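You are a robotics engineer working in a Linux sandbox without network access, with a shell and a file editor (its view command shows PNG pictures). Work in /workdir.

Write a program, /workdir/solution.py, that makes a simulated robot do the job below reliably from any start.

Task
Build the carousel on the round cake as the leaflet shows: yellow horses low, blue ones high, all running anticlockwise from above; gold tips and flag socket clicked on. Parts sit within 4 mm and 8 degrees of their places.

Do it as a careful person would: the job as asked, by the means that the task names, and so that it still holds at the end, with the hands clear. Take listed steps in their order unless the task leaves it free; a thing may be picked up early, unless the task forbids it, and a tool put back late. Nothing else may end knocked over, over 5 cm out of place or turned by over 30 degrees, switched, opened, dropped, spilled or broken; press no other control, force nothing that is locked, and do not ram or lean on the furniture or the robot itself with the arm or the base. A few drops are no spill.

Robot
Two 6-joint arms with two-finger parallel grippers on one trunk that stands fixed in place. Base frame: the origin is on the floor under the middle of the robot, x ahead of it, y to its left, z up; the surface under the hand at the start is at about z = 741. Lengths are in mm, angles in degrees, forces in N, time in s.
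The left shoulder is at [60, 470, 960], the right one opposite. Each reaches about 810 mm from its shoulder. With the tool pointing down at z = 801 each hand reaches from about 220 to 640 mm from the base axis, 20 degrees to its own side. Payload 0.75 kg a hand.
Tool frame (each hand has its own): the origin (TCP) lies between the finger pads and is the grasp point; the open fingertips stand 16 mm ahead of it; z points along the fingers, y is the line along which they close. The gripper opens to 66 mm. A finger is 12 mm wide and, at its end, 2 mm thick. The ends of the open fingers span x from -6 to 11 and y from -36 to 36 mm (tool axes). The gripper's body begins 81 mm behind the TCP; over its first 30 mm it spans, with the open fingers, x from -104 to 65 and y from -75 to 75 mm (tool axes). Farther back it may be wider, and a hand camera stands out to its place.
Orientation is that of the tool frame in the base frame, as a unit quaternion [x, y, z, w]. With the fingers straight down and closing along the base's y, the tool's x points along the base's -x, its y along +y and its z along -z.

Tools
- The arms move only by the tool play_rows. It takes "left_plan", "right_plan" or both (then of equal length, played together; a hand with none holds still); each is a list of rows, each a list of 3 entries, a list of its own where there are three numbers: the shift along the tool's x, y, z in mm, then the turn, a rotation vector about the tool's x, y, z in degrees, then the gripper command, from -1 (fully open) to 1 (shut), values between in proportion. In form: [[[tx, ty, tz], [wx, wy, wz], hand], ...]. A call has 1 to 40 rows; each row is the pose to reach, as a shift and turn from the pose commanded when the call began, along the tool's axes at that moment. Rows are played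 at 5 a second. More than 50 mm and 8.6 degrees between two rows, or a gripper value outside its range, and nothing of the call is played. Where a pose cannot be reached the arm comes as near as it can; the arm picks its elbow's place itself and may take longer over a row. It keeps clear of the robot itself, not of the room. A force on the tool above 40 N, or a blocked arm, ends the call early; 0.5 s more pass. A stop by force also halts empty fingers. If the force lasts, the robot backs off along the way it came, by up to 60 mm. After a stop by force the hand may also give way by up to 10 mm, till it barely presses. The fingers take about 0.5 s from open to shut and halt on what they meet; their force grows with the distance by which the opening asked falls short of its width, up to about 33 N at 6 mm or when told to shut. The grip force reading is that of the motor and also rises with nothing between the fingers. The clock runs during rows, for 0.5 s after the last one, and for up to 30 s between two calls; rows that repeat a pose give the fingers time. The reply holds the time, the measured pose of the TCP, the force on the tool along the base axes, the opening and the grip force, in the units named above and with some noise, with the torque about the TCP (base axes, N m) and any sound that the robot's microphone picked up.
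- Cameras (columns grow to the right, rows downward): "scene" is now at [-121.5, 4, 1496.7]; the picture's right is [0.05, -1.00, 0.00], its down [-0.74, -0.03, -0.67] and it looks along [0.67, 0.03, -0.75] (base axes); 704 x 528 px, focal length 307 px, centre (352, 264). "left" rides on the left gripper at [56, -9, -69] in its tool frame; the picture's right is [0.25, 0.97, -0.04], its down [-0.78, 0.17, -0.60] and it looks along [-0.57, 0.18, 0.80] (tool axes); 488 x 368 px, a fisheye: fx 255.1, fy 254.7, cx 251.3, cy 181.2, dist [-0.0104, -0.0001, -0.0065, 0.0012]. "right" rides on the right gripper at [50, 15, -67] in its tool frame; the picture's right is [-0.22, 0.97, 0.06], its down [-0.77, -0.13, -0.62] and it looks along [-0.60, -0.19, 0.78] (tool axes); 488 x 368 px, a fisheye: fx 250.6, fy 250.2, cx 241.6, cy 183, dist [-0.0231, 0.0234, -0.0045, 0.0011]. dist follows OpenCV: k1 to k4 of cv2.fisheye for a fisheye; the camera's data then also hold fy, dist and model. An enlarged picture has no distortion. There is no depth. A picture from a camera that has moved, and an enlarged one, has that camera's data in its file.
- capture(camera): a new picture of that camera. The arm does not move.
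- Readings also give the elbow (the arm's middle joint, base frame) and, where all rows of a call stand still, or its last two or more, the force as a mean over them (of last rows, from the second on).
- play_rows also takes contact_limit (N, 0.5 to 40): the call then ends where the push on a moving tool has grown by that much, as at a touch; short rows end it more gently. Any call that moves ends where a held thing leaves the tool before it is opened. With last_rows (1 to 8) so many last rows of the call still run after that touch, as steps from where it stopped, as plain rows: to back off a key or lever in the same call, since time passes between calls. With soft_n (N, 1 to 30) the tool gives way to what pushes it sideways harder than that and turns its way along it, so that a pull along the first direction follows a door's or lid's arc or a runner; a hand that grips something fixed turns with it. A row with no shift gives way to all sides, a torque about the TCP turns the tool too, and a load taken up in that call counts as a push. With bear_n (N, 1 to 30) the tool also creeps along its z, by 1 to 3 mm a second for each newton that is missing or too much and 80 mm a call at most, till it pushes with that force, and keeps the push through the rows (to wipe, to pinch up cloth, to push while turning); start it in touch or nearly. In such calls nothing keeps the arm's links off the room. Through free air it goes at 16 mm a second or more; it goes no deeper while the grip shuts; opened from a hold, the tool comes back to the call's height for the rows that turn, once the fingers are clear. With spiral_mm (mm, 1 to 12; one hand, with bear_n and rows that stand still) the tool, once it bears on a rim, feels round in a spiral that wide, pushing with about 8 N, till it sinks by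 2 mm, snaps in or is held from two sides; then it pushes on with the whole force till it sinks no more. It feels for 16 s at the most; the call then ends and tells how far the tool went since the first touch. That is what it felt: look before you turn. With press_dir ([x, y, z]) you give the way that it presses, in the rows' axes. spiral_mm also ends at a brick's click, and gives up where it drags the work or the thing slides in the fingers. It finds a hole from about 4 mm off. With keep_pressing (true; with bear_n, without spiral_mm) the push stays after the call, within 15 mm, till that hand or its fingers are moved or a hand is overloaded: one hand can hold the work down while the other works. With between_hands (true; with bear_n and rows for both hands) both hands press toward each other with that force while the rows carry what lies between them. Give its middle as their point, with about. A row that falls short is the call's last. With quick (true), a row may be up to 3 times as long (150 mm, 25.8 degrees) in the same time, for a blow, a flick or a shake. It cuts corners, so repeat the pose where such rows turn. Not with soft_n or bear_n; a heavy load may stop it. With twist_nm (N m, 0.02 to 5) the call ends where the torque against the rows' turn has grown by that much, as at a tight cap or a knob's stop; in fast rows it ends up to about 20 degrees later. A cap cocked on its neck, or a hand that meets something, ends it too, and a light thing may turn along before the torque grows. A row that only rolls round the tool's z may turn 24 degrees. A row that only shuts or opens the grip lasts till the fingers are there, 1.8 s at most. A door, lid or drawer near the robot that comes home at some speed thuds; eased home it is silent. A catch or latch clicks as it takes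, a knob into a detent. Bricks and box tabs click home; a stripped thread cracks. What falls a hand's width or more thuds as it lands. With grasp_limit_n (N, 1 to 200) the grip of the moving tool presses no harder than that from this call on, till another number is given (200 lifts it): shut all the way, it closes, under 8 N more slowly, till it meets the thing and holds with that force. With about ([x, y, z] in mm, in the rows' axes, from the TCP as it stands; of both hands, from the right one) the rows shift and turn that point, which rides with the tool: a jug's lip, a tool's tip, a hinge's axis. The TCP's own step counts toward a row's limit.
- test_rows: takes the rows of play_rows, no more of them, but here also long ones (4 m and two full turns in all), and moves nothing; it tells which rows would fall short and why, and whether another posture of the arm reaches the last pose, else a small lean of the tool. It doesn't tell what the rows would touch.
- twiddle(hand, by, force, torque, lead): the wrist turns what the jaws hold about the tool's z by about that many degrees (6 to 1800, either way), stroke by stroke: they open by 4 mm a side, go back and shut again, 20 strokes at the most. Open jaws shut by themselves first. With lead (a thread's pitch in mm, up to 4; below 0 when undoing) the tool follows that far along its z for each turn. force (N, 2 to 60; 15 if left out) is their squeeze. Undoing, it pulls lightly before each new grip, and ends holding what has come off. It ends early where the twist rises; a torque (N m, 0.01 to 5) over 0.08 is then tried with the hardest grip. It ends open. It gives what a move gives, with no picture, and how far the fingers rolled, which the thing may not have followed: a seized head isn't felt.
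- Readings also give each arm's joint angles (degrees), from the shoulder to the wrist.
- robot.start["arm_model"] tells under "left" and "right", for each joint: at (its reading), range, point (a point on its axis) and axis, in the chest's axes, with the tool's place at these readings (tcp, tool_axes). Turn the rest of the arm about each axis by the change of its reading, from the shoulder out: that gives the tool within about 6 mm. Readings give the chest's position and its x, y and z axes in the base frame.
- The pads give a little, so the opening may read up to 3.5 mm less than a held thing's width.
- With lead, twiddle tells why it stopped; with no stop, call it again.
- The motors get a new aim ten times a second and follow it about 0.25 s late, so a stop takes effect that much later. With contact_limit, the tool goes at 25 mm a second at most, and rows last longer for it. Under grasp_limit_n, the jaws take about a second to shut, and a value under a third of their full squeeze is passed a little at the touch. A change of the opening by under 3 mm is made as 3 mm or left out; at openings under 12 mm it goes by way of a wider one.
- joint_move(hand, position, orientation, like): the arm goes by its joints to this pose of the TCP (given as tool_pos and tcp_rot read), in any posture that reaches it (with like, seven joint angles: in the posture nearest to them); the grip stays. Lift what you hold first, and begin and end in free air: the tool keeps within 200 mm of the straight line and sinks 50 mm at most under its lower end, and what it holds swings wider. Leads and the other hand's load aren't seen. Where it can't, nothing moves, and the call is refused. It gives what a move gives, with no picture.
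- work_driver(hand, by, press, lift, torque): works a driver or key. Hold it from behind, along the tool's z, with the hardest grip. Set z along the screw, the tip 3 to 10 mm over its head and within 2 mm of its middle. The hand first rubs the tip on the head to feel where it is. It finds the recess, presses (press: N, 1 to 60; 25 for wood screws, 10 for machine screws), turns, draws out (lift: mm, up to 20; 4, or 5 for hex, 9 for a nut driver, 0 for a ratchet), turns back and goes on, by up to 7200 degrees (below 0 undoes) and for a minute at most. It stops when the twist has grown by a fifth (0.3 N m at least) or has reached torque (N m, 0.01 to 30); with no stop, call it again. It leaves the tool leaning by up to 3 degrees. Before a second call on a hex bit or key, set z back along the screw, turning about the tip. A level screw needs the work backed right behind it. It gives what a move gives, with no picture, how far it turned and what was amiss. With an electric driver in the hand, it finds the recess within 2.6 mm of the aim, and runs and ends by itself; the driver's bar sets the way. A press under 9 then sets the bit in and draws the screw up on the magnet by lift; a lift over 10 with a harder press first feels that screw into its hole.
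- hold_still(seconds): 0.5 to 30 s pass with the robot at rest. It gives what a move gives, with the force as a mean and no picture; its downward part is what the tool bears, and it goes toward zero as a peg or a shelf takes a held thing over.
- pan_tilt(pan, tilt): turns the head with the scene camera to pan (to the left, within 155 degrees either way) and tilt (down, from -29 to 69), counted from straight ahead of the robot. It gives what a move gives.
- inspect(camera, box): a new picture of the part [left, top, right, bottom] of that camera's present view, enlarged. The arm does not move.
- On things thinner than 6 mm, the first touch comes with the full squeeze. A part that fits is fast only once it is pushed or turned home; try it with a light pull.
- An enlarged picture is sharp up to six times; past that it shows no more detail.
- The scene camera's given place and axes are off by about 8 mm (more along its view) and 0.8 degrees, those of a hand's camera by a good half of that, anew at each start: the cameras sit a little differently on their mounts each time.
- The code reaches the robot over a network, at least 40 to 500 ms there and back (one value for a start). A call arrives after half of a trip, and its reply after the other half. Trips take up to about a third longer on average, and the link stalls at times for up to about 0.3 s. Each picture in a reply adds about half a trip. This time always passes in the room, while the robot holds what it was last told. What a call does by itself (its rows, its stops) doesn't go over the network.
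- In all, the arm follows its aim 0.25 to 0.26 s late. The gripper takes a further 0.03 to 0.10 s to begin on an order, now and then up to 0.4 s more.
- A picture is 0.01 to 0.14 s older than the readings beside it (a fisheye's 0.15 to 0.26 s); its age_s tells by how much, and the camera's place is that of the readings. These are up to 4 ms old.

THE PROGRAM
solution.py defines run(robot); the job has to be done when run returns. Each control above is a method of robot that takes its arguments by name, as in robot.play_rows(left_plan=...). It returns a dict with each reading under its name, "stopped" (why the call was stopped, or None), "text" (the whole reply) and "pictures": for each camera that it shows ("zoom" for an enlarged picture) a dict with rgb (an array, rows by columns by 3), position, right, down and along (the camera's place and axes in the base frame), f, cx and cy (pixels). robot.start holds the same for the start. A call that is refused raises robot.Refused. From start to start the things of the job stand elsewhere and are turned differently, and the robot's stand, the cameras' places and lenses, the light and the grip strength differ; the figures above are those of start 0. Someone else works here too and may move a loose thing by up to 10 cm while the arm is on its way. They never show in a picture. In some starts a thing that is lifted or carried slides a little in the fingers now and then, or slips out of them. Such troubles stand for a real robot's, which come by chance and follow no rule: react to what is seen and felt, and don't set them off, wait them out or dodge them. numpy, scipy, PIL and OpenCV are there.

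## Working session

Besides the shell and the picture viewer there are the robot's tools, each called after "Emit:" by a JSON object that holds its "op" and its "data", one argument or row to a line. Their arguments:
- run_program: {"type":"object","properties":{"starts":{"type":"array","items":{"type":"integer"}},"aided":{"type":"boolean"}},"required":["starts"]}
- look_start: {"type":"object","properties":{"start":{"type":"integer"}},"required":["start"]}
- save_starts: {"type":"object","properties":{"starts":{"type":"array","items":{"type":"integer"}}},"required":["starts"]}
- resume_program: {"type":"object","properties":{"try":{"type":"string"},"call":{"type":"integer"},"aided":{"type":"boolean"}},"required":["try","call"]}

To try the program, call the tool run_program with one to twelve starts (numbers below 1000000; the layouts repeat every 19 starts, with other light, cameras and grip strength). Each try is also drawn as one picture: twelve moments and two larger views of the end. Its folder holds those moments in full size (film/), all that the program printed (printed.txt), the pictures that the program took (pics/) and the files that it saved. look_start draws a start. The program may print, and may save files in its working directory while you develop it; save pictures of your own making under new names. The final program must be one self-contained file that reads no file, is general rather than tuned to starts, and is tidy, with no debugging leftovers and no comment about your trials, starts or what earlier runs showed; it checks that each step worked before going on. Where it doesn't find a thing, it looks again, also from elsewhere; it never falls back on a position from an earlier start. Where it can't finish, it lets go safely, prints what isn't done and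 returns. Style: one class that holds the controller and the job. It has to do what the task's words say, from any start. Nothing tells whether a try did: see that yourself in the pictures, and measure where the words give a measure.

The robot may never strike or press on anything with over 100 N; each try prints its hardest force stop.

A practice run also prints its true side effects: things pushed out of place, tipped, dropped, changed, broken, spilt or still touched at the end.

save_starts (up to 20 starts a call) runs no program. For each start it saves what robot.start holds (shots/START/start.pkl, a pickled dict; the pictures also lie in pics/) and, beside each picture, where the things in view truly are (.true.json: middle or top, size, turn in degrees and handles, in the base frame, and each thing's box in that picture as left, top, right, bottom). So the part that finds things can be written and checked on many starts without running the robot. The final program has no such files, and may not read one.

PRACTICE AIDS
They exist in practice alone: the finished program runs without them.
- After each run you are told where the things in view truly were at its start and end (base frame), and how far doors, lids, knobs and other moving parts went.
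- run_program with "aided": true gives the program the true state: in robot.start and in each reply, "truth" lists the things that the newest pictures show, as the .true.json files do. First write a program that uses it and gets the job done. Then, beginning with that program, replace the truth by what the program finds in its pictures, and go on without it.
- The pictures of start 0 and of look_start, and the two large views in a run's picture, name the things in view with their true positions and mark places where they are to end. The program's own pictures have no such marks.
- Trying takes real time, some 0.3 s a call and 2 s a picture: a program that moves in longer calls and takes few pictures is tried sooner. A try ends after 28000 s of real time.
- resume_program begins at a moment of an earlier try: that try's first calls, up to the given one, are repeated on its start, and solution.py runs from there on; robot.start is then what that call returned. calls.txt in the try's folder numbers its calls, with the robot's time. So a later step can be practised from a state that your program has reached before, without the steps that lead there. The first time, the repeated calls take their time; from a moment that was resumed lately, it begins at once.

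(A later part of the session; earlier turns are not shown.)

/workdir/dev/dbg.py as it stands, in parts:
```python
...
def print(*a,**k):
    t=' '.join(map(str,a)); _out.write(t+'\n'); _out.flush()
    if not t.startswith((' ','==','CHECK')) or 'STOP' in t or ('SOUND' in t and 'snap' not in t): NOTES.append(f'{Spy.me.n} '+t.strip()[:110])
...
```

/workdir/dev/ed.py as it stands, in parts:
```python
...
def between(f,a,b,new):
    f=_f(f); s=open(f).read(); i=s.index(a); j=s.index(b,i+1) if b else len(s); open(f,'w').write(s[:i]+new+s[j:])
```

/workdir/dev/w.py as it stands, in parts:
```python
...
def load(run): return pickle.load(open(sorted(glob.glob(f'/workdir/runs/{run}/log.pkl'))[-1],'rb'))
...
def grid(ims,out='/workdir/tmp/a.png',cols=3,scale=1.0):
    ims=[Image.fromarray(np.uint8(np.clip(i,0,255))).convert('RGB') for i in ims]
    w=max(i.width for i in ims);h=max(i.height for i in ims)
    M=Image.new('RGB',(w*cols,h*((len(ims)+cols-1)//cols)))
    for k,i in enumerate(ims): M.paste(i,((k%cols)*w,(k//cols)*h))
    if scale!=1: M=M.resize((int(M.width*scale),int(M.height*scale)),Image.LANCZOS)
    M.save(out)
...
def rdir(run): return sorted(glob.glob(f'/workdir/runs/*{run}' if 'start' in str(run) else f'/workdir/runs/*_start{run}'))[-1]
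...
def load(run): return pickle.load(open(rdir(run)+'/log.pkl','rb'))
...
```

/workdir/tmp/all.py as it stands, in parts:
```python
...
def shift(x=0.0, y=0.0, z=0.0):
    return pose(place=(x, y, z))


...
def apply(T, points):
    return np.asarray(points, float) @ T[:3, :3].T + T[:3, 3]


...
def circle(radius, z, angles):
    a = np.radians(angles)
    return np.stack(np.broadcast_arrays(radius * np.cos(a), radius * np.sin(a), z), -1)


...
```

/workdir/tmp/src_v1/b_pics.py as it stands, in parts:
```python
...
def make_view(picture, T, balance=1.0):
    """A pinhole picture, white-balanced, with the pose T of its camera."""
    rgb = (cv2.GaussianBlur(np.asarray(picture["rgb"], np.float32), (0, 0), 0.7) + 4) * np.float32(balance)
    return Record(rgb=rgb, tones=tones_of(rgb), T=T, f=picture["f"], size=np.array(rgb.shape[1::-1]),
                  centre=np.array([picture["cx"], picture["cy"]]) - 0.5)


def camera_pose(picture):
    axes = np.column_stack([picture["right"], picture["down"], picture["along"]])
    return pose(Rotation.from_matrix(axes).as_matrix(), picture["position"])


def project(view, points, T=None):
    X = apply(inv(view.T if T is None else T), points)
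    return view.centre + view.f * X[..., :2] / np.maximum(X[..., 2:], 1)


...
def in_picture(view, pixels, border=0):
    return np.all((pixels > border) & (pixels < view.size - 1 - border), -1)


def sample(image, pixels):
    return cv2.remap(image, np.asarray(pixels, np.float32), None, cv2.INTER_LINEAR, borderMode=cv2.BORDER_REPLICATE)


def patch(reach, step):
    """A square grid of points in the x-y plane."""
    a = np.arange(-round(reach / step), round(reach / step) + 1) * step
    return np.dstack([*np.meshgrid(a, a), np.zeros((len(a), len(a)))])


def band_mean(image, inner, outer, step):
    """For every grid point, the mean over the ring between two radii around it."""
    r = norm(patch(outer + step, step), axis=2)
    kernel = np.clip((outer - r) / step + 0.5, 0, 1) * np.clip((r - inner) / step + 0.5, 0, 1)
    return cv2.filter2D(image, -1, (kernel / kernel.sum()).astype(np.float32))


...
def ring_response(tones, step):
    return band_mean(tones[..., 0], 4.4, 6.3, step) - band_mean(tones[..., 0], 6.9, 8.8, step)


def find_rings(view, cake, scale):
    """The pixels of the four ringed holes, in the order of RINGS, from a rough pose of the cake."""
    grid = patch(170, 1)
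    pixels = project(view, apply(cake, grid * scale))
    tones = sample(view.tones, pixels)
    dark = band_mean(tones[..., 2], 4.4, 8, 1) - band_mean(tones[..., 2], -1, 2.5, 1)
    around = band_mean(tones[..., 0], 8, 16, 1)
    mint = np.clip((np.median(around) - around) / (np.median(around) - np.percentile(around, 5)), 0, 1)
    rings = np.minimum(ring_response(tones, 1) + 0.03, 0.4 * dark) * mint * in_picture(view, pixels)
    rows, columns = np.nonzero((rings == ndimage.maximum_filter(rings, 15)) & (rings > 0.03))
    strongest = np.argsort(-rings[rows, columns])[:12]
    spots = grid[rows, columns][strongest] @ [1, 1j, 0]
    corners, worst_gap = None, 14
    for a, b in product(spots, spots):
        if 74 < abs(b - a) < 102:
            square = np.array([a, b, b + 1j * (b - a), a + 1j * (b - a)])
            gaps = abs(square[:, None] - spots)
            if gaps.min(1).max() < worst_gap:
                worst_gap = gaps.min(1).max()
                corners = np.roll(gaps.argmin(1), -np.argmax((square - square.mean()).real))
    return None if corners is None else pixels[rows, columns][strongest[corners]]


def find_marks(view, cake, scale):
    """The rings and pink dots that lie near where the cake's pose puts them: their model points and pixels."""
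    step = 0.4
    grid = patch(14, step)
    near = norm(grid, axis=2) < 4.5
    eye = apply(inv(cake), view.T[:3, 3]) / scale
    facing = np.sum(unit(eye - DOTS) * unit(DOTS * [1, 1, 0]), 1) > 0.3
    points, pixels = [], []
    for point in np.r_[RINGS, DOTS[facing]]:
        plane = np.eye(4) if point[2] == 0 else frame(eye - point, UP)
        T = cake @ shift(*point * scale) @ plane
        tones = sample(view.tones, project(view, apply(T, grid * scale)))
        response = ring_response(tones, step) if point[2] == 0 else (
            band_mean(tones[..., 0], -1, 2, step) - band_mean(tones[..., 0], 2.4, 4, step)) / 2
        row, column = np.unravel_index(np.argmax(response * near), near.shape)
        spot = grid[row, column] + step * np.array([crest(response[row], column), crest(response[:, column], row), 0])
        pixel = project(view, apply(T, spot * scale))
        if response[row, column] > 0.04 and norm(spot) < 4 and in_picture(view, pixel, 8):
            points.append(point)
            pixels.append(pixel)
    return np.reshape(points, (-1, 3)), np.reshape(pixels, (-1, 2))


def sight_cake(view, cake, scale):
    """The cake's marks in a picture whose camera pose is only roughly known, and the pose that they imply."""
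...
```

```bash
cd /workdir; cat src/c_shapes.py src/d_fit.py src/e_room.py src/f_holds.py
```

```text
# ---------------------------------------------------------------- shapes: lists of coloured convex pieces

def solid(colour, points):
    hull = ConvexHull(points)
    return Record(colour=colour, points=hull.points[hull.vertices], planes=np.unique(hull.equations.round(4), axis=0))


def lathe(colour, *profile, sides=32):
    """A round piece from (radius, height) pairs."""
    return solid(colour, np.concatenate([circle(r, z, np.arange(sides) * 360 / sides) for r, z in profile]))


def slab(colour, thickness, *corners):
    """A flat upright piece from (x, height) pairs."""
    return solid(colour, [(x, side * thickness / 2, z) for x, z in corners for side in (-1, 1)])


def block(colour, xs, ys, zs):
    return solid(colour, list(product(xs, ys, zs)))


def bore(radius, place, colour="dark"):
    """The mouth of an upright hole, or a ring round it: it is seen from above and hides nothing."""
    return Record(colour=colour, points=circle(radius, 0.0, np.arange(0, 360, 15)) + place, planes=None)


def resized(pieces, scale):
    return [Record(colour=p.colour, points=p.points * scale, planes=None if p.planes is None else p.planes * [1, 1, 1, scale])
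            for p in pieces]


# Body, neck, head, ear, tail and legs, each between two discs (x, height, radius); the horse runs along x.
HORSE_LIMBS = [((-11.5, 17.9, 8.6), (10.5, 17.7, 8.5)), ((12, 22, 6.1), (18.7, 33.6, 4.9)), ((17.9, 36, 4), (26.6, 30.2, 4.1)),
               ((16, 39.2, 1.6), (15.3, 42.7, 1.5)), ((-18, 21.7, 2.7), (-25.6, 22.6, 2.7)), ((-25.6, 22.6, 2.7), (-28.5, 14, 2.7)),
               ((-13.2, 12, 2.7), (-17, 5.4, 2.8)), ((-17, 5.4, 2.7), (-23.7, 2.8, 2.8)),
               ((13.8, 13.5, 2.8), (20.9, 10.5, 2.9)), ((20.9, 10.5, 2.7), (21.9, 3.6, 2.7))]


def horse_shape(colour):
    limbs = [np.concatenate([circle(r, 0, np.arange(0, 360, 30))[:, :2] + (x, z) for x, z, r in discs]) for discs in HORSE_LIMBS]
    return [slab(colour, 12.3, *corners) for corners in limbs] + [lathe(colour, (6, 0), (6, 29)), bore(3.6, (0, 0, 28.5))]


def spacer_shape(colour, height):
    return [lathe(colour, (7.6, 0), (8.1, 0.5), (8.1, height - 0.5), (7.6, height)), bore(3.6, (0, 0, height - 0.5))]


SHAPES = {
    "column": [lathe("white", (6, 0), (7.6, 3), (7.6, 33.6)), lathe("striped", (13.5, 33.6), (13.5, 125)),
               lathe("white", (3.8, 125), (3.8, 176), (2.2, 179.6))],
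    "pole": [lathe("gold", (1.4, 0), (2.85, 2.8), (2.85, 139.7), (1.4, 142.5), sides=24)],
    "short spacer": spacer_shape("orange", 13.3),
    "tall spacer": spacer_shape("purple", 32.3),
    "yellow horse": horse_shape("yellow"),
    "blue horse": horse_shape("blue"),
    "canopy": [lathe("pink", (75.7, 0), (75.7, CANOPY_DISC), sides=48), lathe("striped", (49, CANOPY_DISC), (13.3, 26)),
               lathe("white", (13.3, 26), (13.3, 41.8)), bore(4.6, (0, 0, 41.5)), *[bore(4.2, ring + CANOPY_DISC * UP) for ring in RINGS]],
    "tip": [lathe("gold", (7.55, 0), (7.55, 7.8), (7.1, 12.3), (2.85, 16.15))],
    "socket": [lathe("gold", (12.35, 0), (12.35, 15.2)), lathe("gold", (8.5, 15.2), (8.5, 29.8), (8, 30.4)), bore(2.1, (0, 0, 29.9))],
    "flag": [lathe("white", (0.8, 0), (1.65, 2), (1.65, 33.3), sides=16),
             *[slab("red", 4.5, (-7.7, z), (13.8, z), (9.1, 43.2), (-7.7, 43.2)) for z in (33.3, 53.1)]],
}

FINGER = np.array([*product((-2.5, 7.5), (0, 1.8), [16]), *product((-29.7, 28.5), [7.4], [-60]), *product((-22.5, 21), [31.5], [-51]),
                   *product((-20, 20), (8, 31.5), [-81])])
HAND_BLOCKS = [((-20, 20), (-74, 74), (-102, -79)), ((-38, 22), (-32, 32), (-140, -88)),
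               ((-110, -38), (-22, 22), (-140, -99)), ((-25, 25), (-30, 30), (-225, -140))]


def finger_shape(opening):
    return [solid("dark", (FINGER + [0, opening / 2, 0]) * [1, side, 1]) for side in (-1, 1)]


def palm_shape(mount):
    """The hand behind the fingers, and its small camera on a stalk."""
    y = 13 * np.sign(mount[1, 3])
    camera = apply(pose(mount[:3, :3], (53, y, -82)), list(product((-9, 9), repeat=3)))
    return [block("dark", *sides) for sides in HAND_BLOCKS + [((20, 48), (y - 5, y + 5), (-94, -80))]] + [solid("dark", camera)]


CAKE_SHAPE = [lathe("mint", (100, -CAKE_HEIGHT), (100, -1.5)), lathe("white", (116, -CAKE_HEIGHT), (116, 12 - CAKE_HEIGHT))]
STAND_SHAPE = [block("dark", (-100, 188), (-620, 620), (0, 838)),
               *[solid("dark", lathe("dark", (105, -900), (105, 60)).points + place) for place in SHOULDER.values()]]
# The hands stay out of the room beside the robot, and out of that behind the cake, where the leaflet leans.
SIDES_SHAPE = [block("dark", (-100, 1000), (690 * side, 900 * side), (0, 1400)) for side in (-1, 1)]
BACKDROP_SHAPE = [slab("dark", 660, (150, 0), (220, 320), (800, 320), (800, 0))]

BOARD_SHAPE = [block("wood", (-137.7, 137.7), (-114, 114), (-BOARD_HEIGHT, 0))]
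BOARD_ROWS = (-85.5, -28.5, 28.5, 85.5)
# Of the left and the right board: the holes that parts stand in, and the pegs (x, y, height).
BOARD_HOLES = ([("pole", 109.4, y) for y in BOARD_ROWS], [("column", -52.3, 80.7), ("flag", -52.3, -80.7)])
BOARD_PEGS = ([(38, y, 9) for y in BOARD_ROWS] + list(product((-34, -104.5), (-57, 57), [16])), [])
BOARD_HOLE_DEPTH = 19.2

# How many there are of each part; the large ones come first, since they explain most of a picture.
KIT = {"column": 1, "canopy": 1, "pole": 4, "flag": 1, "blue horse": 2, "yellow horse": 2, "socket": 1,
       "tall spacer": 2, "short spacer": 2, "tip": 4}
LOOKALIKES = {"short spacer": "tip", "tip": "short spacer"}


def is_round(kind):
    return "horse" not in kind and kind != "flag"


# ---------------------------------------------------------------- fitting shapes to the outlines in pictures

# Hue (the bearing of the first two tones), its spread, and the saturations at which a colour begins and is certain.
HUES = {"gold": (-82, 17, 0.25, 1.0), "yellow": (-84, 8, 0.2, 0.9), "orange": (-60, 6, 0.35, 1.1), "wood": (-62, 6, 0.08, 0.4),
        "red": (-12, 8, 0.3, 0.9), "pink": (24, 10, 0.08, 0.45), "purple": (57, 8, 0.15, 0.55), "blue": (140, 8, 0.1, 0.45)}
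NEIGHBOUR_HUES = {"gold": "orange", "orange": "gold"}
NEAREST_SIGHT = 25


def share_of(colour, tones):
    """From 0 to 1: how surely these tones are of that colour."""
    hue, spread, begins, certain = HUES[colour]
    c, s = np.cos(np.radians(hue)), np.sin(np.radians(hue))
    along, across = c * tones[..., 0] + s * tones[..., 1], c * tones[..., 1] - s * tones[..., 0]
    tint = along - 2.5 * np.maximum(abs(across) - 0.08 - np.radians(spread) * along, 0)
    return np.clip((tint - begins) / (certain - begins), 0, 1)


def crossed(piece, eye, points, margin, beyond):
    """Which lines from the eye to the points (or on past them) run through the piece, grown by the margin."""
    height = piece.planes[:, :3] @ eye + piece.planes[:, 3] - margin
    slope = (points - eye) @ piece.planes[:, :3].T + 1e-9
    t = -height / slope
    enters, leaves = np.where(slope < 0, t, 0).max(1), np.where(slope > 0, t, np.inf).min(1)
    return np.maximum(enters, NEAREST_SIGHT / norm(points - eye, axis=1)) < np.minimum(leaves, np.inf if beyond else 1)


def hidden(eye, points, bodies, margin=0.7):
    covered = np.zeros(len(points), bool)
    for body in bodies:
        back = inv(body.T)
        for piece in body.pieces:
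            if piece.planes is not None:
                covered |= crossed(piece, apply(back, eye), apply(back, points), margin, False)
    return covered


def outline(view, body, others):
    """The visible points of a body's outline (in its own frame), their outward normals and their colours."""
    eye = apply(inv(body.T), view.T[:3, 3])
    spacing = np.clip(0.6 * view.f / norm(eye), 2.5, 6)
    found = []
    for piece in body.pieces:
        corners = project(view, apply(body.T, piece.points))
        loop = cv2.convexHull(corners.astype(np.float32), returnPoints=False)[:, 0]
        sides = corners[np.roll(loop, -1)] - corners[loop]
        ends = np.r_[0, np.cumsum(norm(sides, axis=1) + 1e-6)]
        side, t = np.divmod(np.interp(np.arange(0, ends[-1], spacing), ends, np.arange(len(ends))), 1)
        side = side.astype(int)
        points = piece.points[loop[side]] * (1 - t[:, None]) + piece.points[np.roll(loop, -1)[side]] * t[:, None]
        seen = in_picture(view, project(view, apply(body.T, points)), 4)
        is_bore = piece.planes is None
        if is_bore:
            seen &= unit(eye - points)[:, 2] > 0.2
        for other in body.pieces:
            if other is not piece and other.planes is not None:
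                seen[seen] = ~crossed(other, eye, points[seen], -0.7 if is_bore else 0.3, not is_bore)
        found.append((points[seen], unit(sides[side[seen], ::-1] * [1, -1]), np.full(seen.sum(), piece.colour)))
    points, normals, colours = (np.concatenate(column) for column in zip(*found))
    seen = ~hidden(view.T[:3, 3], apply(body.T, points), [other for other in others if other is not body])
    return points[seen], normals[seen], colours[seen]


def edge_scores(view, pixels, normals, colours, reach, depths):
    """Along each normal, from -reach to reach: how much each pixel looks like the edge, and the bare gradient.

    The colours are compared at so many pixels from the edge, on either side."""
    lines = pixels[:, None] + np.arange(-reach - 10, reach + 11)[:, None] * normals[:, None]
    rgb = np.mean([sample(view.rgb, lines + k * normals[:, None, ::-1] * [1, -1]) for k in (-1.2, 0, 1.2)], 0)
    gradient = norm(np.gradient(rgb, axis=1) / ndimage.maximum_filter1d(rgb, 9, axis=1), axis=2)[:, 10:-10]
    tones = tones_of(ndimage.uniform_filter1d(rgb, 3, axis=1))
    fits = np.zeros_like(gradient)
    for colour, depth in product(set(colours), depths):
        mine = colours == colour
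        a, b = tones[mine, 10 - depth:-10 - depth], tones[mine, 10 + depth:depth - 10]
        if colour == "dark":
            fit = (b[..., 2] - a[..., 2]) / 0.3
        elif colour in HUES:
            fit = (share_of(colour, a) - share_of(colour, b)) / 0.25
        else:
            fit = np.clip(2 - norm(a[..., :2], axis=2) / 0.25, 0, 1) * np.clip(0.8 + a[..., 2] - b[..., 2], 0, 1)
            if colour == "striped":
                fit = np.maximum(fit, (share_of("pink", a) - share_of("pink", b)) / 0.25)
        fits[mine] = np.maximum(fits[mine], np.clip(fit, 0, 1) if depth == depths[0] else np.clip(fit, 0.22, 0.6))
    return fits * gradient ** 2 / (gradient ** 2 + 0.06 ** 2), gradient


def freedom(things, pivot, mm, degrees):
    """The things may be off, all together, by about so much along and about the pivot's axes."""
    return Record(things=things, pivot=pivot, spread=np.r_[np.broadcast_to(mm, 3), np.broadcast_to(degrees, 3)])


def sensitivity(trace, freedoms):
    """How many pixels each outline point moves outward for one spread of each freedom."""
    view = trace.view
    world = apply(trace.body.T, trace.points)
    X = apply(inv(view.T), world)
    pull = np.c_[trace.normals, -np.sum(trace.normals * X[:, :2], 1) / X[:, 2]] * view.f / X[:, 2:] @ view.T[:3, :3].T
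    columns = []
    for free in freedoms:
        sign = any(thing is trace.body for thing in free.things) - any(thing is view for thing in free.things)
        axes = free.pivot[:3, :3]
        columns.append(sign * free.spread * np.c_[pull @ axes, np.radians(np.cross(world - free.pivot[:3, 3], pull)) @ axes])
    return np.hstack(columns)


def best_displacement(scores, J):
    """Searches, coarse to fine, for the motion of the outline that lays it best on the scored edges."""
    rng = np.random.default_rng(0)
    U, size, _ = np.linalg.svd(J, full_matrices=False)
    # The few points that alone tell of a motion, like the end of a rod, are heard more often.
    leverage = U ** 2 @ (size > 5) + 1 / len(U)
    chosen = np.searchsorted(np.cumsum(leverage), (np.arange(160) + 0.5) / 160 * leverage.sum())
    modes, scores = (U * size)[chosen, :6], scores[chosen]
    reach, rows = scores.shape[1] // 2, np.arange(len(scores))
    best, root = np.zeros(6), 1.3 * np.eye(6)
    for count in (3000, 1500, 800, 500, 400, 400):
        blur = max(0.8, 0.22 * np.sqrt(np.mean(np.sum((modes @ root) ** 2, 1))))
        field = ndimage.gaussian_filter1d(ndimage.maximum_filter1d(scores, 2 * int(blur) + 1, axis=1), blur, axis=1)
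        field[:, [0, -1]] = 0
        tries = best + np.r_[np.zeros((1, 6)), rng.standard_normal((count, 6))] @ root.T
        columns = np.clip(np.rint(tries @ modes.T).astype(int) + reach, 0, 2 * reach)
        elite = tries[np.argsort(0.004 * np.sum(tries ** 2, 1) - field[rows, columns].mean(1))[:30]]
        best, root = elite[0], np.linalg.cholesky(1.3 * np.cov(elite.T) + 1e-6 * np.eye(6))
    return (U * size)[:, :6] @ best


def trace_outline(view, body, others, freedoms, search):
    """Pairs a body's outline with the edges of a picture: near by, or after a search through its freedoms."""
    points, normals, colours = outline(view, body, others)
    trace = Record(view=view, body=body, points=points, normals=normals, count=len(points), quality=0.0)
    if len(points) < 12:
        return trace
    pixels = project(view, apply(body.T, points))
    pixels_per_mm = view.f / np.mean(apply(inv(view.T) @ body.T, points)[:, 2])
    trace.noise = np.hypot(0.35, 0.08 * pixels_per_mm)
    window = 1.2 + 1.5 * trace.noise
    J = sensitivity(trace, freedoms) if search else np.zeros((1, 1))
    reach = int(min(3 * norm(J, axis=1).max() + 2 * window + 2, 160))
    scores, gradient = edge_scores(view, pixels, normals, colours, reach, [2] + [depth for depth in (5, 9) if depth < 1.5 * pixels_per_mm])
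    expected = best_displacement(scores, J) if search else np.zeros(len(points))
    scores = scores * (gradient == ndimage.maximum_filter1d(gradient, 3, axis=1))
    scores = scores * np.exp(-0.5 * ((np.arange(-reach, reach + 1) - expected[:, None]) / window) ** 2)
    edge = np.clip(np.argmax(scores * np.sqrt(gradient), 1), 1, 2 * reach - 1)
    trace.weights = np.clip(scores[np.arange(len(edge)), edge] / 0.25 - 0.4, 0, 1)
    trace.levels = np.sum(pixels * normals, 1) + edge - reach + crest(gradient, edge)
    trace.quality = trace.weights.mean()
    return trace


def misfit_of(trace):
    return np.sum(project(trace.view, apply(trace.body.T, trace.points)) * trace.normals, 1) - trace.levels


def fit_outlines(pairs, freedoms, others, enough=0.4):
    """Moves bodies and views within their freedoms until the outlines of the (view, body) pairs lie on edges.

    Gives the traces, each with its quality from 0 to 1, and the covariance of the freedoms in spreads."""
    origins = [(thing, thing.T) for free in freedoms for thing in free.things]
    x = np.zeros(6 * len(freedoms))
    for search in (True, False, False):
        traces = [trace_outline(view, body, others, freedoms, search) for view, body in pairs]
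        for tolerance in (100, 4, 2) if search else (2, 1.5):
            information, slope = np.eye(len(x)), x.copy()
            for trace in traces:
                if trace.quality > enough:
                    misfit, J = misfit_of(trace), sensitivity(trace, freedoms)
                    weights = trace.weights / (1 + (misfit / (tolerance * trace.noise)) ** 2)
                    weights = weights / trace.noise ** 2 / max(1, trace.count / 40)
                    # The whole outline may be seen a little too wide or too narrow.
                    weighted = J * weights[:, None] - np.outer(weights, weights @ J) / (weights.sum() + 2 / trace.noise ** 2)
                    information += weighted.T @ J
                    slope += weighted.T @ misfit
            x -= np.linalg.solve(information, slope)
            for thing, T in origins:
                thing.T = T
            for free, step in zip(freedoms, x.reshape(-1, 6)):
                for thing in free.things:
                    thing.T = free.pivot @ nudged(np.eye(4), step * free.spread) @ inv(free.pivot) @ thing.T
    return traces, inv(information)


def silhouette(view, body, shade):
    """The body painted into an empty picture; shade(piece) gives each piece's value."""
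    image = np.zeros(view.size[::-1], np.float32)
    for piece in body.pieces:
        corners = cv2.convexHull(np.float32(project(view, apply(body.T, piece.points))))
        cv2.fillConvexPoly(image, np.int32(np.clip(corners, -1e4, 1e4) * 8), float(shade(piece)), shift=3)
    return image


def best_overlay(view, share, body, colour, reach):
    """The shift in pixels at which the painted body is most like the map of a colour, and how like it is."""
    support = cv2.dilate(silhouette(view, body, lambda piece: 1), np.ones((9, 9), np.uint8))
    x, y, width, height = cv2.boundingRect(np.uint8(support))
    if min(width, height) < 10:
        return 0.0, np.zeros(2)
    painted = silhouette(view, body, lambda piece: {colour: 1, "striped": 0.4, "dark": 0.6}.get(piece.colour, 0))
    weights = support[y:y + height, x:x + width] / support.sum()
    painted = painted[y:y + height, x:x + width] - np.sum(painted * support) / support.sum()
    window = np.pad(share, reach)[y:y + height + 2 * reach, x:x + width + 2 * reach]
    both, mean, square = (cv2.matchTemplate(a, b, cv2.TM_CCORR)
                          for a, b in ((window, weights * painted), (window, weights), (window ** 2, weights)))
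    likeness = both / np.sqrt(np.sum(weights * painted ** 2) * (square - mean ** 2 + 0.02) + 1e-9)
    _, best, _, place = cv2.minMaxLoc(likeness)
    return best, np.array(place) - reach


# ---------------------------------------------------------------- free space, as a map of heights

CELL, MAP_CORNER, MAP_SIZE = 1.5, np.array([-60.0, -800.0]), np.array([680, 1070])
MARGINS = (0, 1.5, 3, 4.5, 6, 9, 13.5)
ARM_GAP = 50


def skin(pieces, spacing):
    """Points spread over the surface of the pieces."""
    found = []
    for piece in pieces:
        if piece.planes is not None:
            for triangle in piece.points[ConvexHull(piece.points).simplices]:
                n = int(1.5 * norm(triangle - triangle[[1, 2, 0]], axis=1).max() / spacing) + 1
                found.append(np.array([(i, j, n - i - j) for i in range(n + 1) for j in range(n + 1 - i)]) / n @ triangle)
    points = np.concatenate([piece.points for piece in pieces] + found)
    return points[np.unique(np.floor(points / spacing), axis=0, return_index=True)[1]]


def cells_of(points):
    return np.clip(np.rint((points[..., :2] - MAP_CORNER) / CELL).astype(int), 0, MAP_SIZE - 1)


def height_map(bodies, ground):
    """The ground's heights with the bodies standing on it."""
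    heights = np.array(np.broadcast_to(ground, MAP_SIZE), np.float32, order="C")
    for body in bodies:
        for piece in body.pieces:
            if piece.planes is None:
                continue
            cells = cells_of(apply(body.T, piece.points))
            window = tuple(slice(low, high + 1) for low, high in zip(cells.min(0), cells.max(0)))
            x, y = (index * CELL + corner for index, corner in zip(np.ogrid[window], MAP_CORNER))
            bottom, top = -np.inf, np.inf
            for a, b, c, d in piece.planes @ inv(body.T):
                if c < 0:
                    bottom = np.maximum(bottom, (a * x + b * y + d) / (1e-6 - c))
                else:
                    top = np.minimum(top, -(a * x + b * y + d) / (1e-6 + c))
            heights[window] = np.maximum(heights[window], np.where(top >= bottom, top, 0))
    return heights


def with_margins(heights):
    """One map for each of the MARGINS, with everything grown by that much."""
    discs = [np.uint8(norm(patch(margin, CELL), axis=2) <= margin + 0.3) for margin in MARGINS]
    return np.dstack([cv2.dilate(heights, disc) + margin for disc, margin in zip(discs, MARGINS)])


def clearance(maps, points):
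    """The widest margin that all the points keep; below zero where they are inside something."""
    i, j = cells_of(points).T
    kept = np.sum(np.all(maps[i, j] < points[:, 2:], 0))
    return MARGINS[kept - 1] if kept else -1.0



# ---------------------------------------------------------------- how the parts are held, and where they go

PAD, FINGERTIP = shift(2.5, 0, 9), 16
TILTS = (-30, -15, 0, 15, 25, 32, 38, 44, 50, 55, 60, 66)
HORSE_HOLDS = [(x, z, 12.3, (0, 180)) for x, z in ((0, 22), (-10, 21), (12, 24))]
# Where the pads take a part: x, height, its width there, and the azimuths from which the fingers may come.
HOLDS = {"column": [(0, 108, 27, [0])], "pole": [(0, z, 5.7, [0]) for z in (112, 133)],
         "short spacer": [(0, 11, 16.2, [0])], "tall spacer": [(0, 25, 16.2, [0])],
         "yellow horse": HORSE_HOLDS, "blue horse": HORSE_HOLDS, "canopy": [(0, 37, 26.6, range(0, 360, 10))],
         "tip": [(0, 11, 15.1, [0])], "socket": [(0, 26, 17, [0])], "flag": [(0, 45, 4.5, (0, 180))]}
# The same for a part that lies on its side, and how far the fingertips may then reach past that point.
LYING_TILTS = (-75, -60, -45, 45, 60, 75, 90)
LYING_HORSE_HOLD = (-5, 19, 48, (90, 270), 4)
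LYING_HOLDS = {"column": (0, 100, 27, [0], 7), "pole": (0, 95, 5.7, [0], 3), "short spacer": (0, 7, 16.2, [0], 6),
               "tall spacer": (0, 22, 16.2, [0], 6), "yellow horse": LYING_HORSE_HOLD, "blue horse": LYING_HORSE_HOLD,
               "tip": (0, 7, 15.1, [0], 6), "socket": (0, 23, 17, [0], 7), "flag": (2, 43.2, 19, (90, 270), 2.5)}
CLICKED = ("tip", "socket")
SQUEEZE = {"canopy": 4.5, "tip": 40, "socket": 40}
HOVER = 45
HOLE_DEPTH, CANOPY_LEVEL, TIP_DEPTH, FLAG_DEPTH = 33.4, 91.4, 9.0, 13.0


def holds_of(kind, scale):
    """All ways to hold a part, each with the tool's pose in the part's frame."""
    def hold(x, z, width, azimuth, tilt, depth, cost):
        T = shift(x * scale, 0, z * scale) @ turn("z", azimuth) @ turn("y", 180 - tilt) @ shift(-PAD[0, 3], 0, depth - FINGERTIP)
        return Record(T=T, width=width * scale, tilt=tilt, cost=cost + ((tilt - 40) / 25) ** 2 / (1 + cost // 4))

    holds = [hold(x, z, width, azimuth, tilt, FINGERTIP - PAD[2, 3], 0.3 * rank)
             for rank, (x, z, width, azimuths) in enumerate(HOLDS[kind]) for azimuth, tilt in product(azimuths, TILTS)]
    if kind in LYING_HOLDS:
        x, z, width, azimuths, depth = LYING_HOLDS[kind]
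        holds += [hold(x, z, width, azimuth, tilt, depth, 24) for azimuth, tilt in product(azimuths, LYING_TILTS)]
    return holds


def is_upright(T):
    return abs(T[2, 2]) > 0.9


def alike_poses(kind, T, height):
    """The poses in which a part looks the same as in T."""
    either_way_up = kind.split()[-1] in ("pole", "spacer") and not is_upright(T)
    ends = [T] + [T @ shift(z=height) @ turn("x", 180)] * either_way_up
    return [end @ turn("z", yaw) for end in ends for yaw in range(0, 360, 180 if kind == "canopy" else 10 if is_round(kind) else 360)]
```

```bash
cd /workdir/dev; cat ed.py; for d in ../runs/02[5-8]*; do echo $d $(ls $d/pics | wc -l) $(ls $d/pics | sed -n '7p;9p;11p;13p'); done; sed -i "s/for run in (.*/for run in ('028_start43',):/; s/\[:7\]/[:30]/" k1.py; python k1.py | awk 'NR<2 || $0~/./' | cut -c1-60 | paste - - -; df -h /workdir | tail -1
```

```text
import os; os.chdir('/workdir/src')
import glob
def _f(f): return glob.glob(f+'_*.py')[0] if len(f)==1 else f
def sub(f,a,b,n=1):
    f=_f(f); s=open(f).read(); assert s.count(a)==1 or (n==0 and a in s),(f,a,s.count(a)); open(f,'w').write(s.replace(a,b))
def between(f,a,b,new):
    f=_f(f); s=open(f).read(); i=s.index(a); j=s.index(b,i+1) if b else len(s); open(f,'w').write(s[:i]+new+s[j:])
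../runs/025_start27 206 403_zoom.json 406_zoom.json 410_zoom.json 415_zoom.json
../runs/026_start27 248 403_zoom.json 406_zoom.json 411_zoom.json 415_zoom.json
../runs/027_start38 200 005_scene.json 006_scene.json 007_zoom.json 011_zoom.json
../runs/027_start39 1008 004_scene.json 005_scene.json 006_zoom.json 010_zoom.json
../runs/027_start40 122 005_scene.json 006_scene.json 007_zoom.json 011_zoom.json
../runs/027_start41 1182 004_scene.json 005_scene.json 006_zoom.json 010_zoom.json
../runs/028_start42 832 005_scene.json 006_scene.json 007_zoom.json 011_zoom.json
../runs/028_start43 68 005_scene.json 006_scene.json 007_zoom.json 008_zoom.json
../runs/028_start44 146 005_scene.json 006_scene.json 007_zoom.json 011_zoom.json
../runs/028_start45 1486 005_scene.json 006_scene.json 007_zoom.json 011_zoom.json
../runs/028_start47 806 005_scene.json 006_scene.json 007_zoom.json 011_zoom.json
../runs/028_start48 1010 004_scene.json 005_scene.json 006_zoom.json 010_zoom.json
028_start43 [228.34 258.75 258.79]	[[  54.   64.   14.   11.   81.   99.]	 [-100.   30.    9.    6.   25.  100.]
 [-104.   11.    9.    6.   24.  100.]	 [  97.  -13.    9.   10.   75.   74.]	 [-103.   20.    9.    6.   26.  100.]
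 [-104.   -8.    9.    6.   24.  100.]	 [-103.  -17.    9.    6.   26.  100.]	 [-105.    1.    8.    5.   26.  100.]
 [ -97.  -36.    8.    6.   21.  100.]	 [-101.  -26.    8.    5.   24.  100.]	 [ -97.   39.    8.    5.   26.  100.]
 [ -93.  -45.    8.    5.   27.   99.]	 [ -88.  -53.    7.    5.   26.   92.]	 [ -92.   48.    7.    5.   25.   89.]
 [ -68.  -63.    5.    3.   13.   98.]	 [  58.   90.    5.    3.   15.   79.]	 [  73.   85.    4.    3.   16.   74.]
 [  42.   92.    4.    3.   14.   79.]	 [ -66.  -76.    4.    4.   17.   63.]	 [  21.   90.    4.    2.   16.   79.]
 [  29.   92.    4.    2.   13.   80.]	 [ -40.  -46.    4.    4.   11.   81.]	 [ -23.   23.    4.    6.   88.   38.]
 [ -48.  -31.    3.    5.   11.   79.]	 [ -38.  -66.    3.    1.    9.  100.]	 [ -52.  -23.    3.    5.   10.   82.]
 [ -28.  -74.    3.    0.   10.   95.]	 [  -8.  -94.    3.    5.   21.   40.]	 [ -76.  -10.    3.    0.    8.  100.]
 [ -38.  -88.    3.    3.   14.   54.]]		
/dev/vda        252G  6.6G   75G   9% /
```

```bash
cd /workdir/dev; cp -r ../src ../tmp/src_028; python - <<'E'
from ed import *
between('b','    mint = np.clip(','\n\ndef find_marks','''    mint = np.clip((np.median(around) - around) / (np.median(around) - np.percentile(around, 5)), 0.5, 1)
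    rings = np.minimum(ring_response(tones, 1) + 0.05, 0.2 * dark) * mint * in_picture(view, pixels)
    rows, columns = np.nonzero((rings == ndimage.maximum_filter(rings, 15)) & (rings > 0.02))
    strongest = np.argsort(-rings[rows, columns])[:40]
    spots, strengths = grid[rows, columns][strongest] @ [1, 1j, 0], rings[rows, columns][strongest]
    corners, best = None, 0
    for a, b in product(spots, spots):
        if 74 < abs(b - a) < 102:
            square = np.array([a, b, b + 1j * (b - a), a + 1j * (b - a)])
            gaps = abs(square[:, None] - spots)
            merits = strengths * (1 - (gaps / 20) ** 2)
            if gaps.min(1).max() < 14 and merits.max(1).sum() > best:
                best = merits.max(1).sum()
                corners = np.roll(merits.argmax(1), -np.argmax((square - square.mean()).real))
    return None if corners is None else pixels[rows, columns][strongest[corners]]
''')
E
cat > k2.py <<'E'
from w import *
import json,re
new=find_rings
s=open('/workdir/tmp/src_028/b_pics.py').read(); exec(s[s.index('def find_rings'):s.index('def find_marks')]); oldf=find_rings
def P(f):
    j=json.load(open(f+'.json')); j['rgb']=np.array(Image.open(f+'.png').convert('RGB')); return j
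def both(p,T,cake):
    global find_rings
    o=''
    for g in (1,1.35,.6):
        top=np.median(sample(np.float32(p['rgb']),project(make_view(p,T),apply(cake,circle(np.array([[30],[45]]),0.,np.arange(0,360,10)))))[...,1])
        v=make_view(dict(p,rgb=np.clip(p['rgb']*(g if g<=1 else 285/top),0,255)),T)
        for find_rings in (oldf,new):
            r=sight_cake(v,cake,1.02); o+='%2d '%(len(r.points) if r else 0)
        o+='/'
    return o
for run in sys.argv[1:]:
    d=rdir(run)+'/pics/'; fs=sorted(f[:-5] for f in glob.glob(d+'0*.json'))
    w=P([f for f in fs if 'scene' in f][2]); T=camera_pose(w); wide=make_view(w,T)
    places = patch(330, 6) + [520, 0, 812]
    green = -band_mean(sample(wide.tones[..., 0], project(wide, places)), -6, 95, 6)
    cake=shift(*places.reshape(-1,3)[green.argmax()]); out=[]
    for f in [f for f in fs if 'zoom' in f][:26 if run!='43' else 2]:
        p=P(f); T=camera_pose(p)
        if p['f']/norm(T[:3,3]-cake[:3,3])<3: out.append(both(p,T,cake))
    print(run); print('\n'.join('   '.join(out[i:i+5]) for i in range(0,len(out),5)))
E
python k2.py 43 38 39 41 44 & python k2.py 42 45 47 48 >../tmp/o; wait; cat ../tmp/o
```

```text
43
12 12 / 0  0 /12 12 /   12 12 / 0  0 /12 12 /
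38
14 14 / 0  0 /14 14 /    0  0 / 0  0 / 0  0 /    0  0 / 0  0 / 0  0 /   10 10 / 0  0 /10 10 /   11 11 / 0  0 /11 11 /
13 13 /11 11 /13 13 /   12 12 / 0  0 /12 12 /   10 10 / 0  0 /10 10 /    7  7 / 0  0 / 7  7 /   10 10 / 0  0 /10 10 /
12 12 / 0  0 /12 12 /    7  7 / 0  0 / 7  7 /    9  9 / 0  0 / 9  9 /    0  0 / 0  0 / 0  0 /    7  7 / 0  0 / 7  7 /
 0  0 / 0  0 / 0  0 /    0  0 / 0  0 / 0  0 /   11 11 / 7  7 /11 11 /   11 11 / 0  0 /11 11 /   14 14 / 0  0 /14 14 /
 0  0 / 0  0 / 0  0 /   10 10 / 0  0 /10 10 /   10 10 / 0  0 /10 10 /   12 12 / 0  0 /12 12 /   11 11 /10 10 /11 11 /
 7  7 / 0  0 / 7  7 /
39
13 13 / 9  9 /13 13 /    9  9 / 0  0 / 9  9 /    0  0 / 0  0 / 0  0 /    0  0 / 0  0 / 0  0 /   10 10 / 0  0 /10 10 /
13 13 / 0  0 /13 13 /   13 13 / 7  7 /13 13 /    9  9 / 0  0 / 9  9 /    8  8 / 0  0 / 8  8 /   11 11 / 0  0 /11 11 /
12 12 / 0  0 /12 12 /    8  8 / 0  0 / 8  8 /    8  8 / 0  0 / 8  8 /    7  7 / 0  0 / 7  7 /    8  8 / 0  0 / 8  8 /
 9  9 / 0  0 / 9  9 /    0  0 / 0  0 / 0  0 /   11 11 / 9  9 /11 11 /   12 12 / 0  0 /12 12 /   14 14 / 0  0 /14 14 /
13 13 / 0  0 /13 13 /   11 11 / 8  8 /11 11 /   10 10 / 0  0 /10 10 /   12 12 / 0  0 /12 12 /   13 13 / 0  0 /13 13 /
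10 10 / 7  7 /10 10 /
41
13 13 / 0  0 /13 13 /   11 11 / 0  0 /11 11 /    0  0 / 0  0 / 0  0 /   11 11 / 0  0 /11 11 /   11 11 / 0  0 /11 11 /
13 13 / 0  0 /13 13 /   13 13 / 7  7 /13 13 /    9  9 / 0  0 / 9  9 /    8  8 / 0  0 / 8  8 /   10 10 / 0  0 /10 10 /
12 12 / 0  0 /12 12 /    8  8 / 0  0 / 8  8 /    9  9 / 0  0 / 9  9 /    7  7 / 0  0 / 7  7 /    8  8 / 0  0 / 8  8 /
 0  0 / 0  0 / 0  0 /    0  0 / 0  0 / 0  0 /   11 11 / 9  9 /11 11 /   11 11 / 9  9 /11 11 /    8  8 / 0  0 / 8  8 /
 0  0 / 0  0 / 0  0 /   13 13 /11 11 /13 13 /   13 13 /12 12 /13 13 /   11 11 / 9  9 /11 11 /    0  0 / 0  0 / 0  0 /
12 12 /10 10 /12 12 /
44
14 14 /14 14 /14 14 /    7  7 / 0  0 / 7  7 /    0  0 / 0  0 / 0  0 /   10 10 / 0  0 /10 10 /   12 12 / 9  9 /12 12 /
14 14 /14 14 /14 14 /   13 13 /13 13 /13 13 /   11 11 /10 10 /11 11 /   10 10 / 9  9 /10 10 /   11 11 /11 11 /11 11 /
12 12 /11 11 /12 12 /    9  9 / 8  8 / 9  9 /   10 10 /10 10 /10 10 /    9  9 / 0  0 / 9  9 /    9  9 / 9  9 / 9  9 /
12 12 /12 12 /12 12 /    0  0 / 0  0 / 0  0 /   12 12 /11 11 /12 12 /   12 12 /12 12 /12 12 /   14 14 /13 13 /14 14 /
13 13 / 0  0 /13 13 /   11 11 / 9  9 /11 11 /   10 10 /10 10 /10 10 /   12 12 /12 12 /12 12 /   12 12 /12 12 /12 12 /
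 9  9 / 8  8 / 9  9 /
42
13 13 /13 13 /13 13 /    0  0 / 0  0 / 0  0 /    0  0 / 0  0 / 0  0 /   10 10 /10 10 /10 10 /    8  8 / 8  8 / 8  8 /
13 13 /13 13 /13 13 /   12 12 /12 12 /12 12 /    9  9 / 9  9 / 9  9 /    7  7 / 0  0 / 7  7 /   11 11 /11 11 /11 11 /
12 12 /11 11 /12 12 /    7  7 / 7  7 / 7  7 /    0  0 / 0  0 / 0  0 /    0  0 / 0  0 / 0  0 /    0  0 / 0  0 / 0  0 /
 0  0 / 0  0 / 0  0 /    0  0 / 0  0 / 0  0 /   11 11 /11 11 /11 11 /   11 11 /11 11 /11 11 /   14 14 /14 14 /14 14 /
11 11 /11 11 /11 11 /   10 10 /10 10 /10 10 /    9  9 / 9  9 / 9  9 /   11 11 /10 10 /11 11 /   12 12 /11 11 /12 12 /
 0  0 / 0  0 / 0  0 /
45
12 12 /12 12 /12 12 /   11 11 /11 11 /11 11 /    0  0 / 0  0 / 0  0 /   11 11 / 0  0 /11 11 /   11 11 /11 11 /11 11 /
13 13 / 0  0 /13 13 /    0  0 / 0  0 / 0  0 /    0  0 / 0  0 / 0  0 /   13 13 /13 13 /13 13 /   13 13 /13 13 /13 13 /
11 11 /11 11 /11 11 /   10 10 /10 10 /10 10 /   11 11 /11 11 /11 11 /   13 13 /13 13 /13 13 /    8  8 / 8  8 / 8  8 /
10 10 /10 10 /10 10 /   10 10 /10 10 / 8  8 /   10 10 /10 10 /10 10 /    0  0 / 0  0 / 0  0 /    0  0 / 0  0 / 0  0 /
12 12 /12 12 /12 12 /   12 12 /12 12 /12 12 /   14 14 /14 14 /14 14 /   12 12 /12 12 /12 12 /   11 11 /11 11 /11 11 /
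10 10 /10 10 /10 10 /
47
12 12 / 0  0 /12 12 /    9  9 / 0  0 / 9  9 /    0  0 / 0  0 / 0  0 /   12 12 / 7  7 /12 12 /   12 12 / 8  8 /12 12 /
14 14 / 0  0 /14 14 /   12 12 / 8  8 /12 12 /   10 10 / 0  0 /10 10 /   10 10 / 0  0 /10 10 /   12 12 / 8  8 /12 12 /
12 12 / 0  0 /12 12 /   10 10 / 0  0 /10 10 /    9  9 / 0  0 / 9  9 /   10 10 / 7  7 /10 10 /    9  9 / 0  0 / 9  9 /
 0  0 / 0  0 / 0  0 /    0  0 / 0  0 / 0  0 /    0  0 / 0  0 / 0  0 /   10 10 / 0  0 /10 10 /   12 12 / 8  8 /12 12 /
12 12 / 9  9 /12 12 /   11 11 / 7  7 /11 11 /    7  7 / 0  0 / 7  7 /   10 10 / 0  0 /10 10 /   11 11 / 7  7 /11 11 /
 7  7 / 0  0 / 7  7 /
48
14 14 / 0  0 /14 14 /   11 11 / 0  0 /11 11 /    0  0 / 0  0 / 0  0 /   11 11 / 0  0 /11 11 /   11 11 / 0  0 /11 11 /
14 14 / 0  0 /14 14 /   12 12 / 0  0 /12 12 /   10 10 / 0  0 /10 10 /    9  9 / 0  0 / 9  9 /   11 11 / 0  0 /11 11 /
12 12 / 0  0 /12 12 /    8  8 / 0  0 / 8  8 /    9  9 / 0  0 / 9  9 /    8  8 / 0  0 / 8  8 /    9  9 / 0  0 / 9  9 /
 0  0 / 0  0 / 0  0 /    0  0 / 0  0 / 0  0 /    0  0 / 0  0 / 0  0 /   11 11 /11 11 /11 11 /   13 13 /13 13 /13 13 /
12 12 /12 12 /12 12 /   10 10 /10 10 /10 10 /    9  9 / 8  8 / 9  9 /   11 11 /10 10 /11 11 /   12 12 /12 12 /12 12 /
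 9  9 / 9  9 / 9  9 /
```

Emit:
{"op": "save_starts", "data": {
  "starts": [100,101,102,103,104,105,106,107,108,109,110,111,112,113,114,115,116,117,118,119]
}}

```text
shots/100: start.pkl, pics/000_scene.true.json, pics/000_right.true.json, pics/000_left.true.json
shots/101: start.pkl, pics/000_scene.true.json, pics/000_right.true.json, pics/000_left.true.json
shots/102: start.pkl, pics/000_scene.true.json, pics/000_right.true.json, pics/000_left.true.json
shots/103: start.pkl, pics/000_scene.true.json, pics/000_right.true.json, pics/000_left.true.json
shots/104: start.pkl, pics/000_scene.true.json, pics/000_right.true.json, pics/000_left.true.json
shots/105: start.pkl, pics/000_scene.true.json, pics/000_right.true.json, pics/000_left.true.json
shots/106: start.pkl, pics/000_scene.true.json, pics/000_right.true.json, pics/000_left.true.json
shots/107: start.pkl, pics/000_scene.true.json, pics/000_right.true.json, pics/000_left.true.json
shots/108: start.pkl, pics/000_scene.true.json, pics/000_right.true.json, pics/000_left.true.json
shots/109: start.pkl, pics/000_scene.true.json, pics/000_right.true.json, pics/000_left.true.json
shots/110: start.pkl, pics/000_scene.true.json, pics/000_right.true.json, pics/000_left.true.json
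shots/111: start.pkl, pics/000_scene.true.json, pics/000_right.true.json, pics/000_left.true.json
shots/112: start.pkl, pics/000_scene.true.json, pics/000_right.true.json, pics/000_left.true.json
shots/113: start.pkl, pics/000_scene.true.json, pics/000_right.true.json, pics/000_left.true.json
shots/114: start.pkl, pics/000_scene.true.json, pics/000_right.true.json, pics/000_left.true.json
shots/115: start.pkl, pics/000_scene.true.json, pics/000_right.true.json, pics/000_left.true.json
shots/116: start.pkl, pics/000_scene.true.json, pics/000_right.true.json, pics/000_left.true.json
shots/117: start.pkl, pics/000_scene.true.json, pics/000_right.true.json, pics/000_left.true.json
shots/118: start.pkl, pics/000_scene.true.json, pics/000_right.true.json, pics/000_left.true.json
shots/119: start.pkl, pics/000_scene.true.json, pics/000_right.true.json, pics/000_left.true.json
```

Emit:
{"op": "save_starts", "data": {
  "starts": [120,121,122,123,124,125,126,127,128,129,130,131,132,133,134,135,136,43,44,45]
}}

```text
shots/120: start.pkl, pics/000_scene.true.json, pics/000_right.true.json, pics/000_left.true.json
shots/121: start.pkl, pics/000_scene.true.json, pics/000_right.true.json, pics/000_left.true.json
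shots/122: start.pkl, pics/000_scene.true.json, pics/000_right.true.json, pics/000_left.true.json
shots/123: start.pkl, pics/000_scene.true.json, pics/000_right.true.json, pics/000_left.true.json
shots/124: start.pkl, pics/000_scene.true.json, pics/000_right.true.json, pics/000_left.true.json
shots/125: start.pkl, pics/000_scene.true.json, pics/000_right.true.json, pics/000_left.true.json
shots/126: start.pkl, pics/000_scene.true.json, pics/000_right.true.json, pics/000_left.true.json
shots/127: start.pkl, pics/000_scene.true.json, pics/000_right.true.json, pics/000_left.true.json
shots/128: start.pkl, pics/000_scene.true.json, pics/000_right.true.json, pics/000_left.true.json
shots/129: start.pkl, pics/000_scene.true.json, pics/000_right.true.json, pics/000_left.true.json
shots/130: start.pkl, pics/000_scene.true.json, pics/000_right.true.json, pics/000_left.true.json
shots/131: start.pkl, pics/000_scene.true.json, pics/000_right.true.json, pics/000_left.true.json
shots/132: start.pkl, pics/000_scene.true.json, pics/000_right.true.json, pics/000_left.true.json
shots/133: start.pkl, pics/000_scene.true.json, pics/000_right.true.json, pics/000_left.true.json
shots/134: start.pkl, pics/000_scene.true.json, pics/000_right.true.json, pics/000_left.true.json
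shots/135: start.pkl, pics/000_scene.true.json, pics/000_right.true.json, pics/000_left.true.json
shots/136: start.pkl, pics/000_scene.true.json, pics/000_right.true.json, pics/000_left.true.json
shots/43: start.pkl, pics/000_scene.true.json, pics/000_right.true.json, pics/000_left.true.json
shots/44: start.pkl, pics/000_scene.true.json, pics/000_right.true.json, pics/000_left.true.json
shots/45: start.pkl, pics/000_scene.true.json, pics/000_right.true.json, pics/000_left.true.json
```

```bash
cd /workdir/dev; cat > k3.py <<'E'
from w import *
import json
ims=[]
for s in sorted(map(int,os.listdir('/workdir/shots'))):
    f=f'/workdir/shots/{s}/pics/000_scene'
    if s<43: continue
    p=json.load(open(f+'.json')); p['rgb']=np.array(Image.open(f+'.png').convert('RGB')); T=json.load(open(f+'.true.json'))
    if s==43: print(str(T)[:500])
    T=T if isinstance(T,list) else list(T.values())[0]
    c=[t for t in T if 'cake' in t['name']]
    v=make_view(p,camera_pose(p))
    C=np.array(c[0]['centre']) if c else np.array([440,0,780])
    x,y=np.int32(project(v,C)); im=cv2.resize(np.ascontiguousarray(np.pad(p['rgb'],((100,100),(100,100),(0,0)))[y+30:y+150,x-60:x+260]),(320,120)); cv2.putText(im,str(s),(2,14),0,.5,(255,0,255),2); ims.append(im)
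grid(ims,cols=5)
E
python k3.py
```

```text
{'time_s': 0.0, 'things': [{'name': 'round mint cake', 'centre': [467.0, 72.0, 782.0], 'size': [237.0, 237.0, 78.0], 'yaw': 118.0, 'tilt': 0, 'foot_top_z': [743.0, 821.0], 'box': [315, 228, 385, 293]}, {'name': 'striped column', 'centre': [505.0, -203.0, 840.0], 'size': [27.0, 27.0, 184.0], 'yaw': 46.0, 'tilt': 0, 'foot_top_z': [748.0, 932.0], 'box': [429, 218, 445, 257]}, {'name': 'carousel pole', 'centre': [630.0, 463.0, 821.0], 'size': [6.0, 6.0, 146.0], 'yaw': -97.0, 'tilt': 4, 'foot_top_z':Traceback (most recent call last):
  File "/workdir/dev/k3.py", line 10, in <module>
    c=[t for t in T if 'cake' in t['name']]
                  ^
TypeError: 'float' object is not iterable
```

View /workdir/tmp/a.png

```text
The path /workdir/tmp/a.png does not exist. Please provide a valid path.
```

```bash
cd /workdir/dev; sed -i "s/T=T if isinstance.*/T=T['things']/; /s==43/d" k3.py; python k3.py
```

```text
(no output)
```

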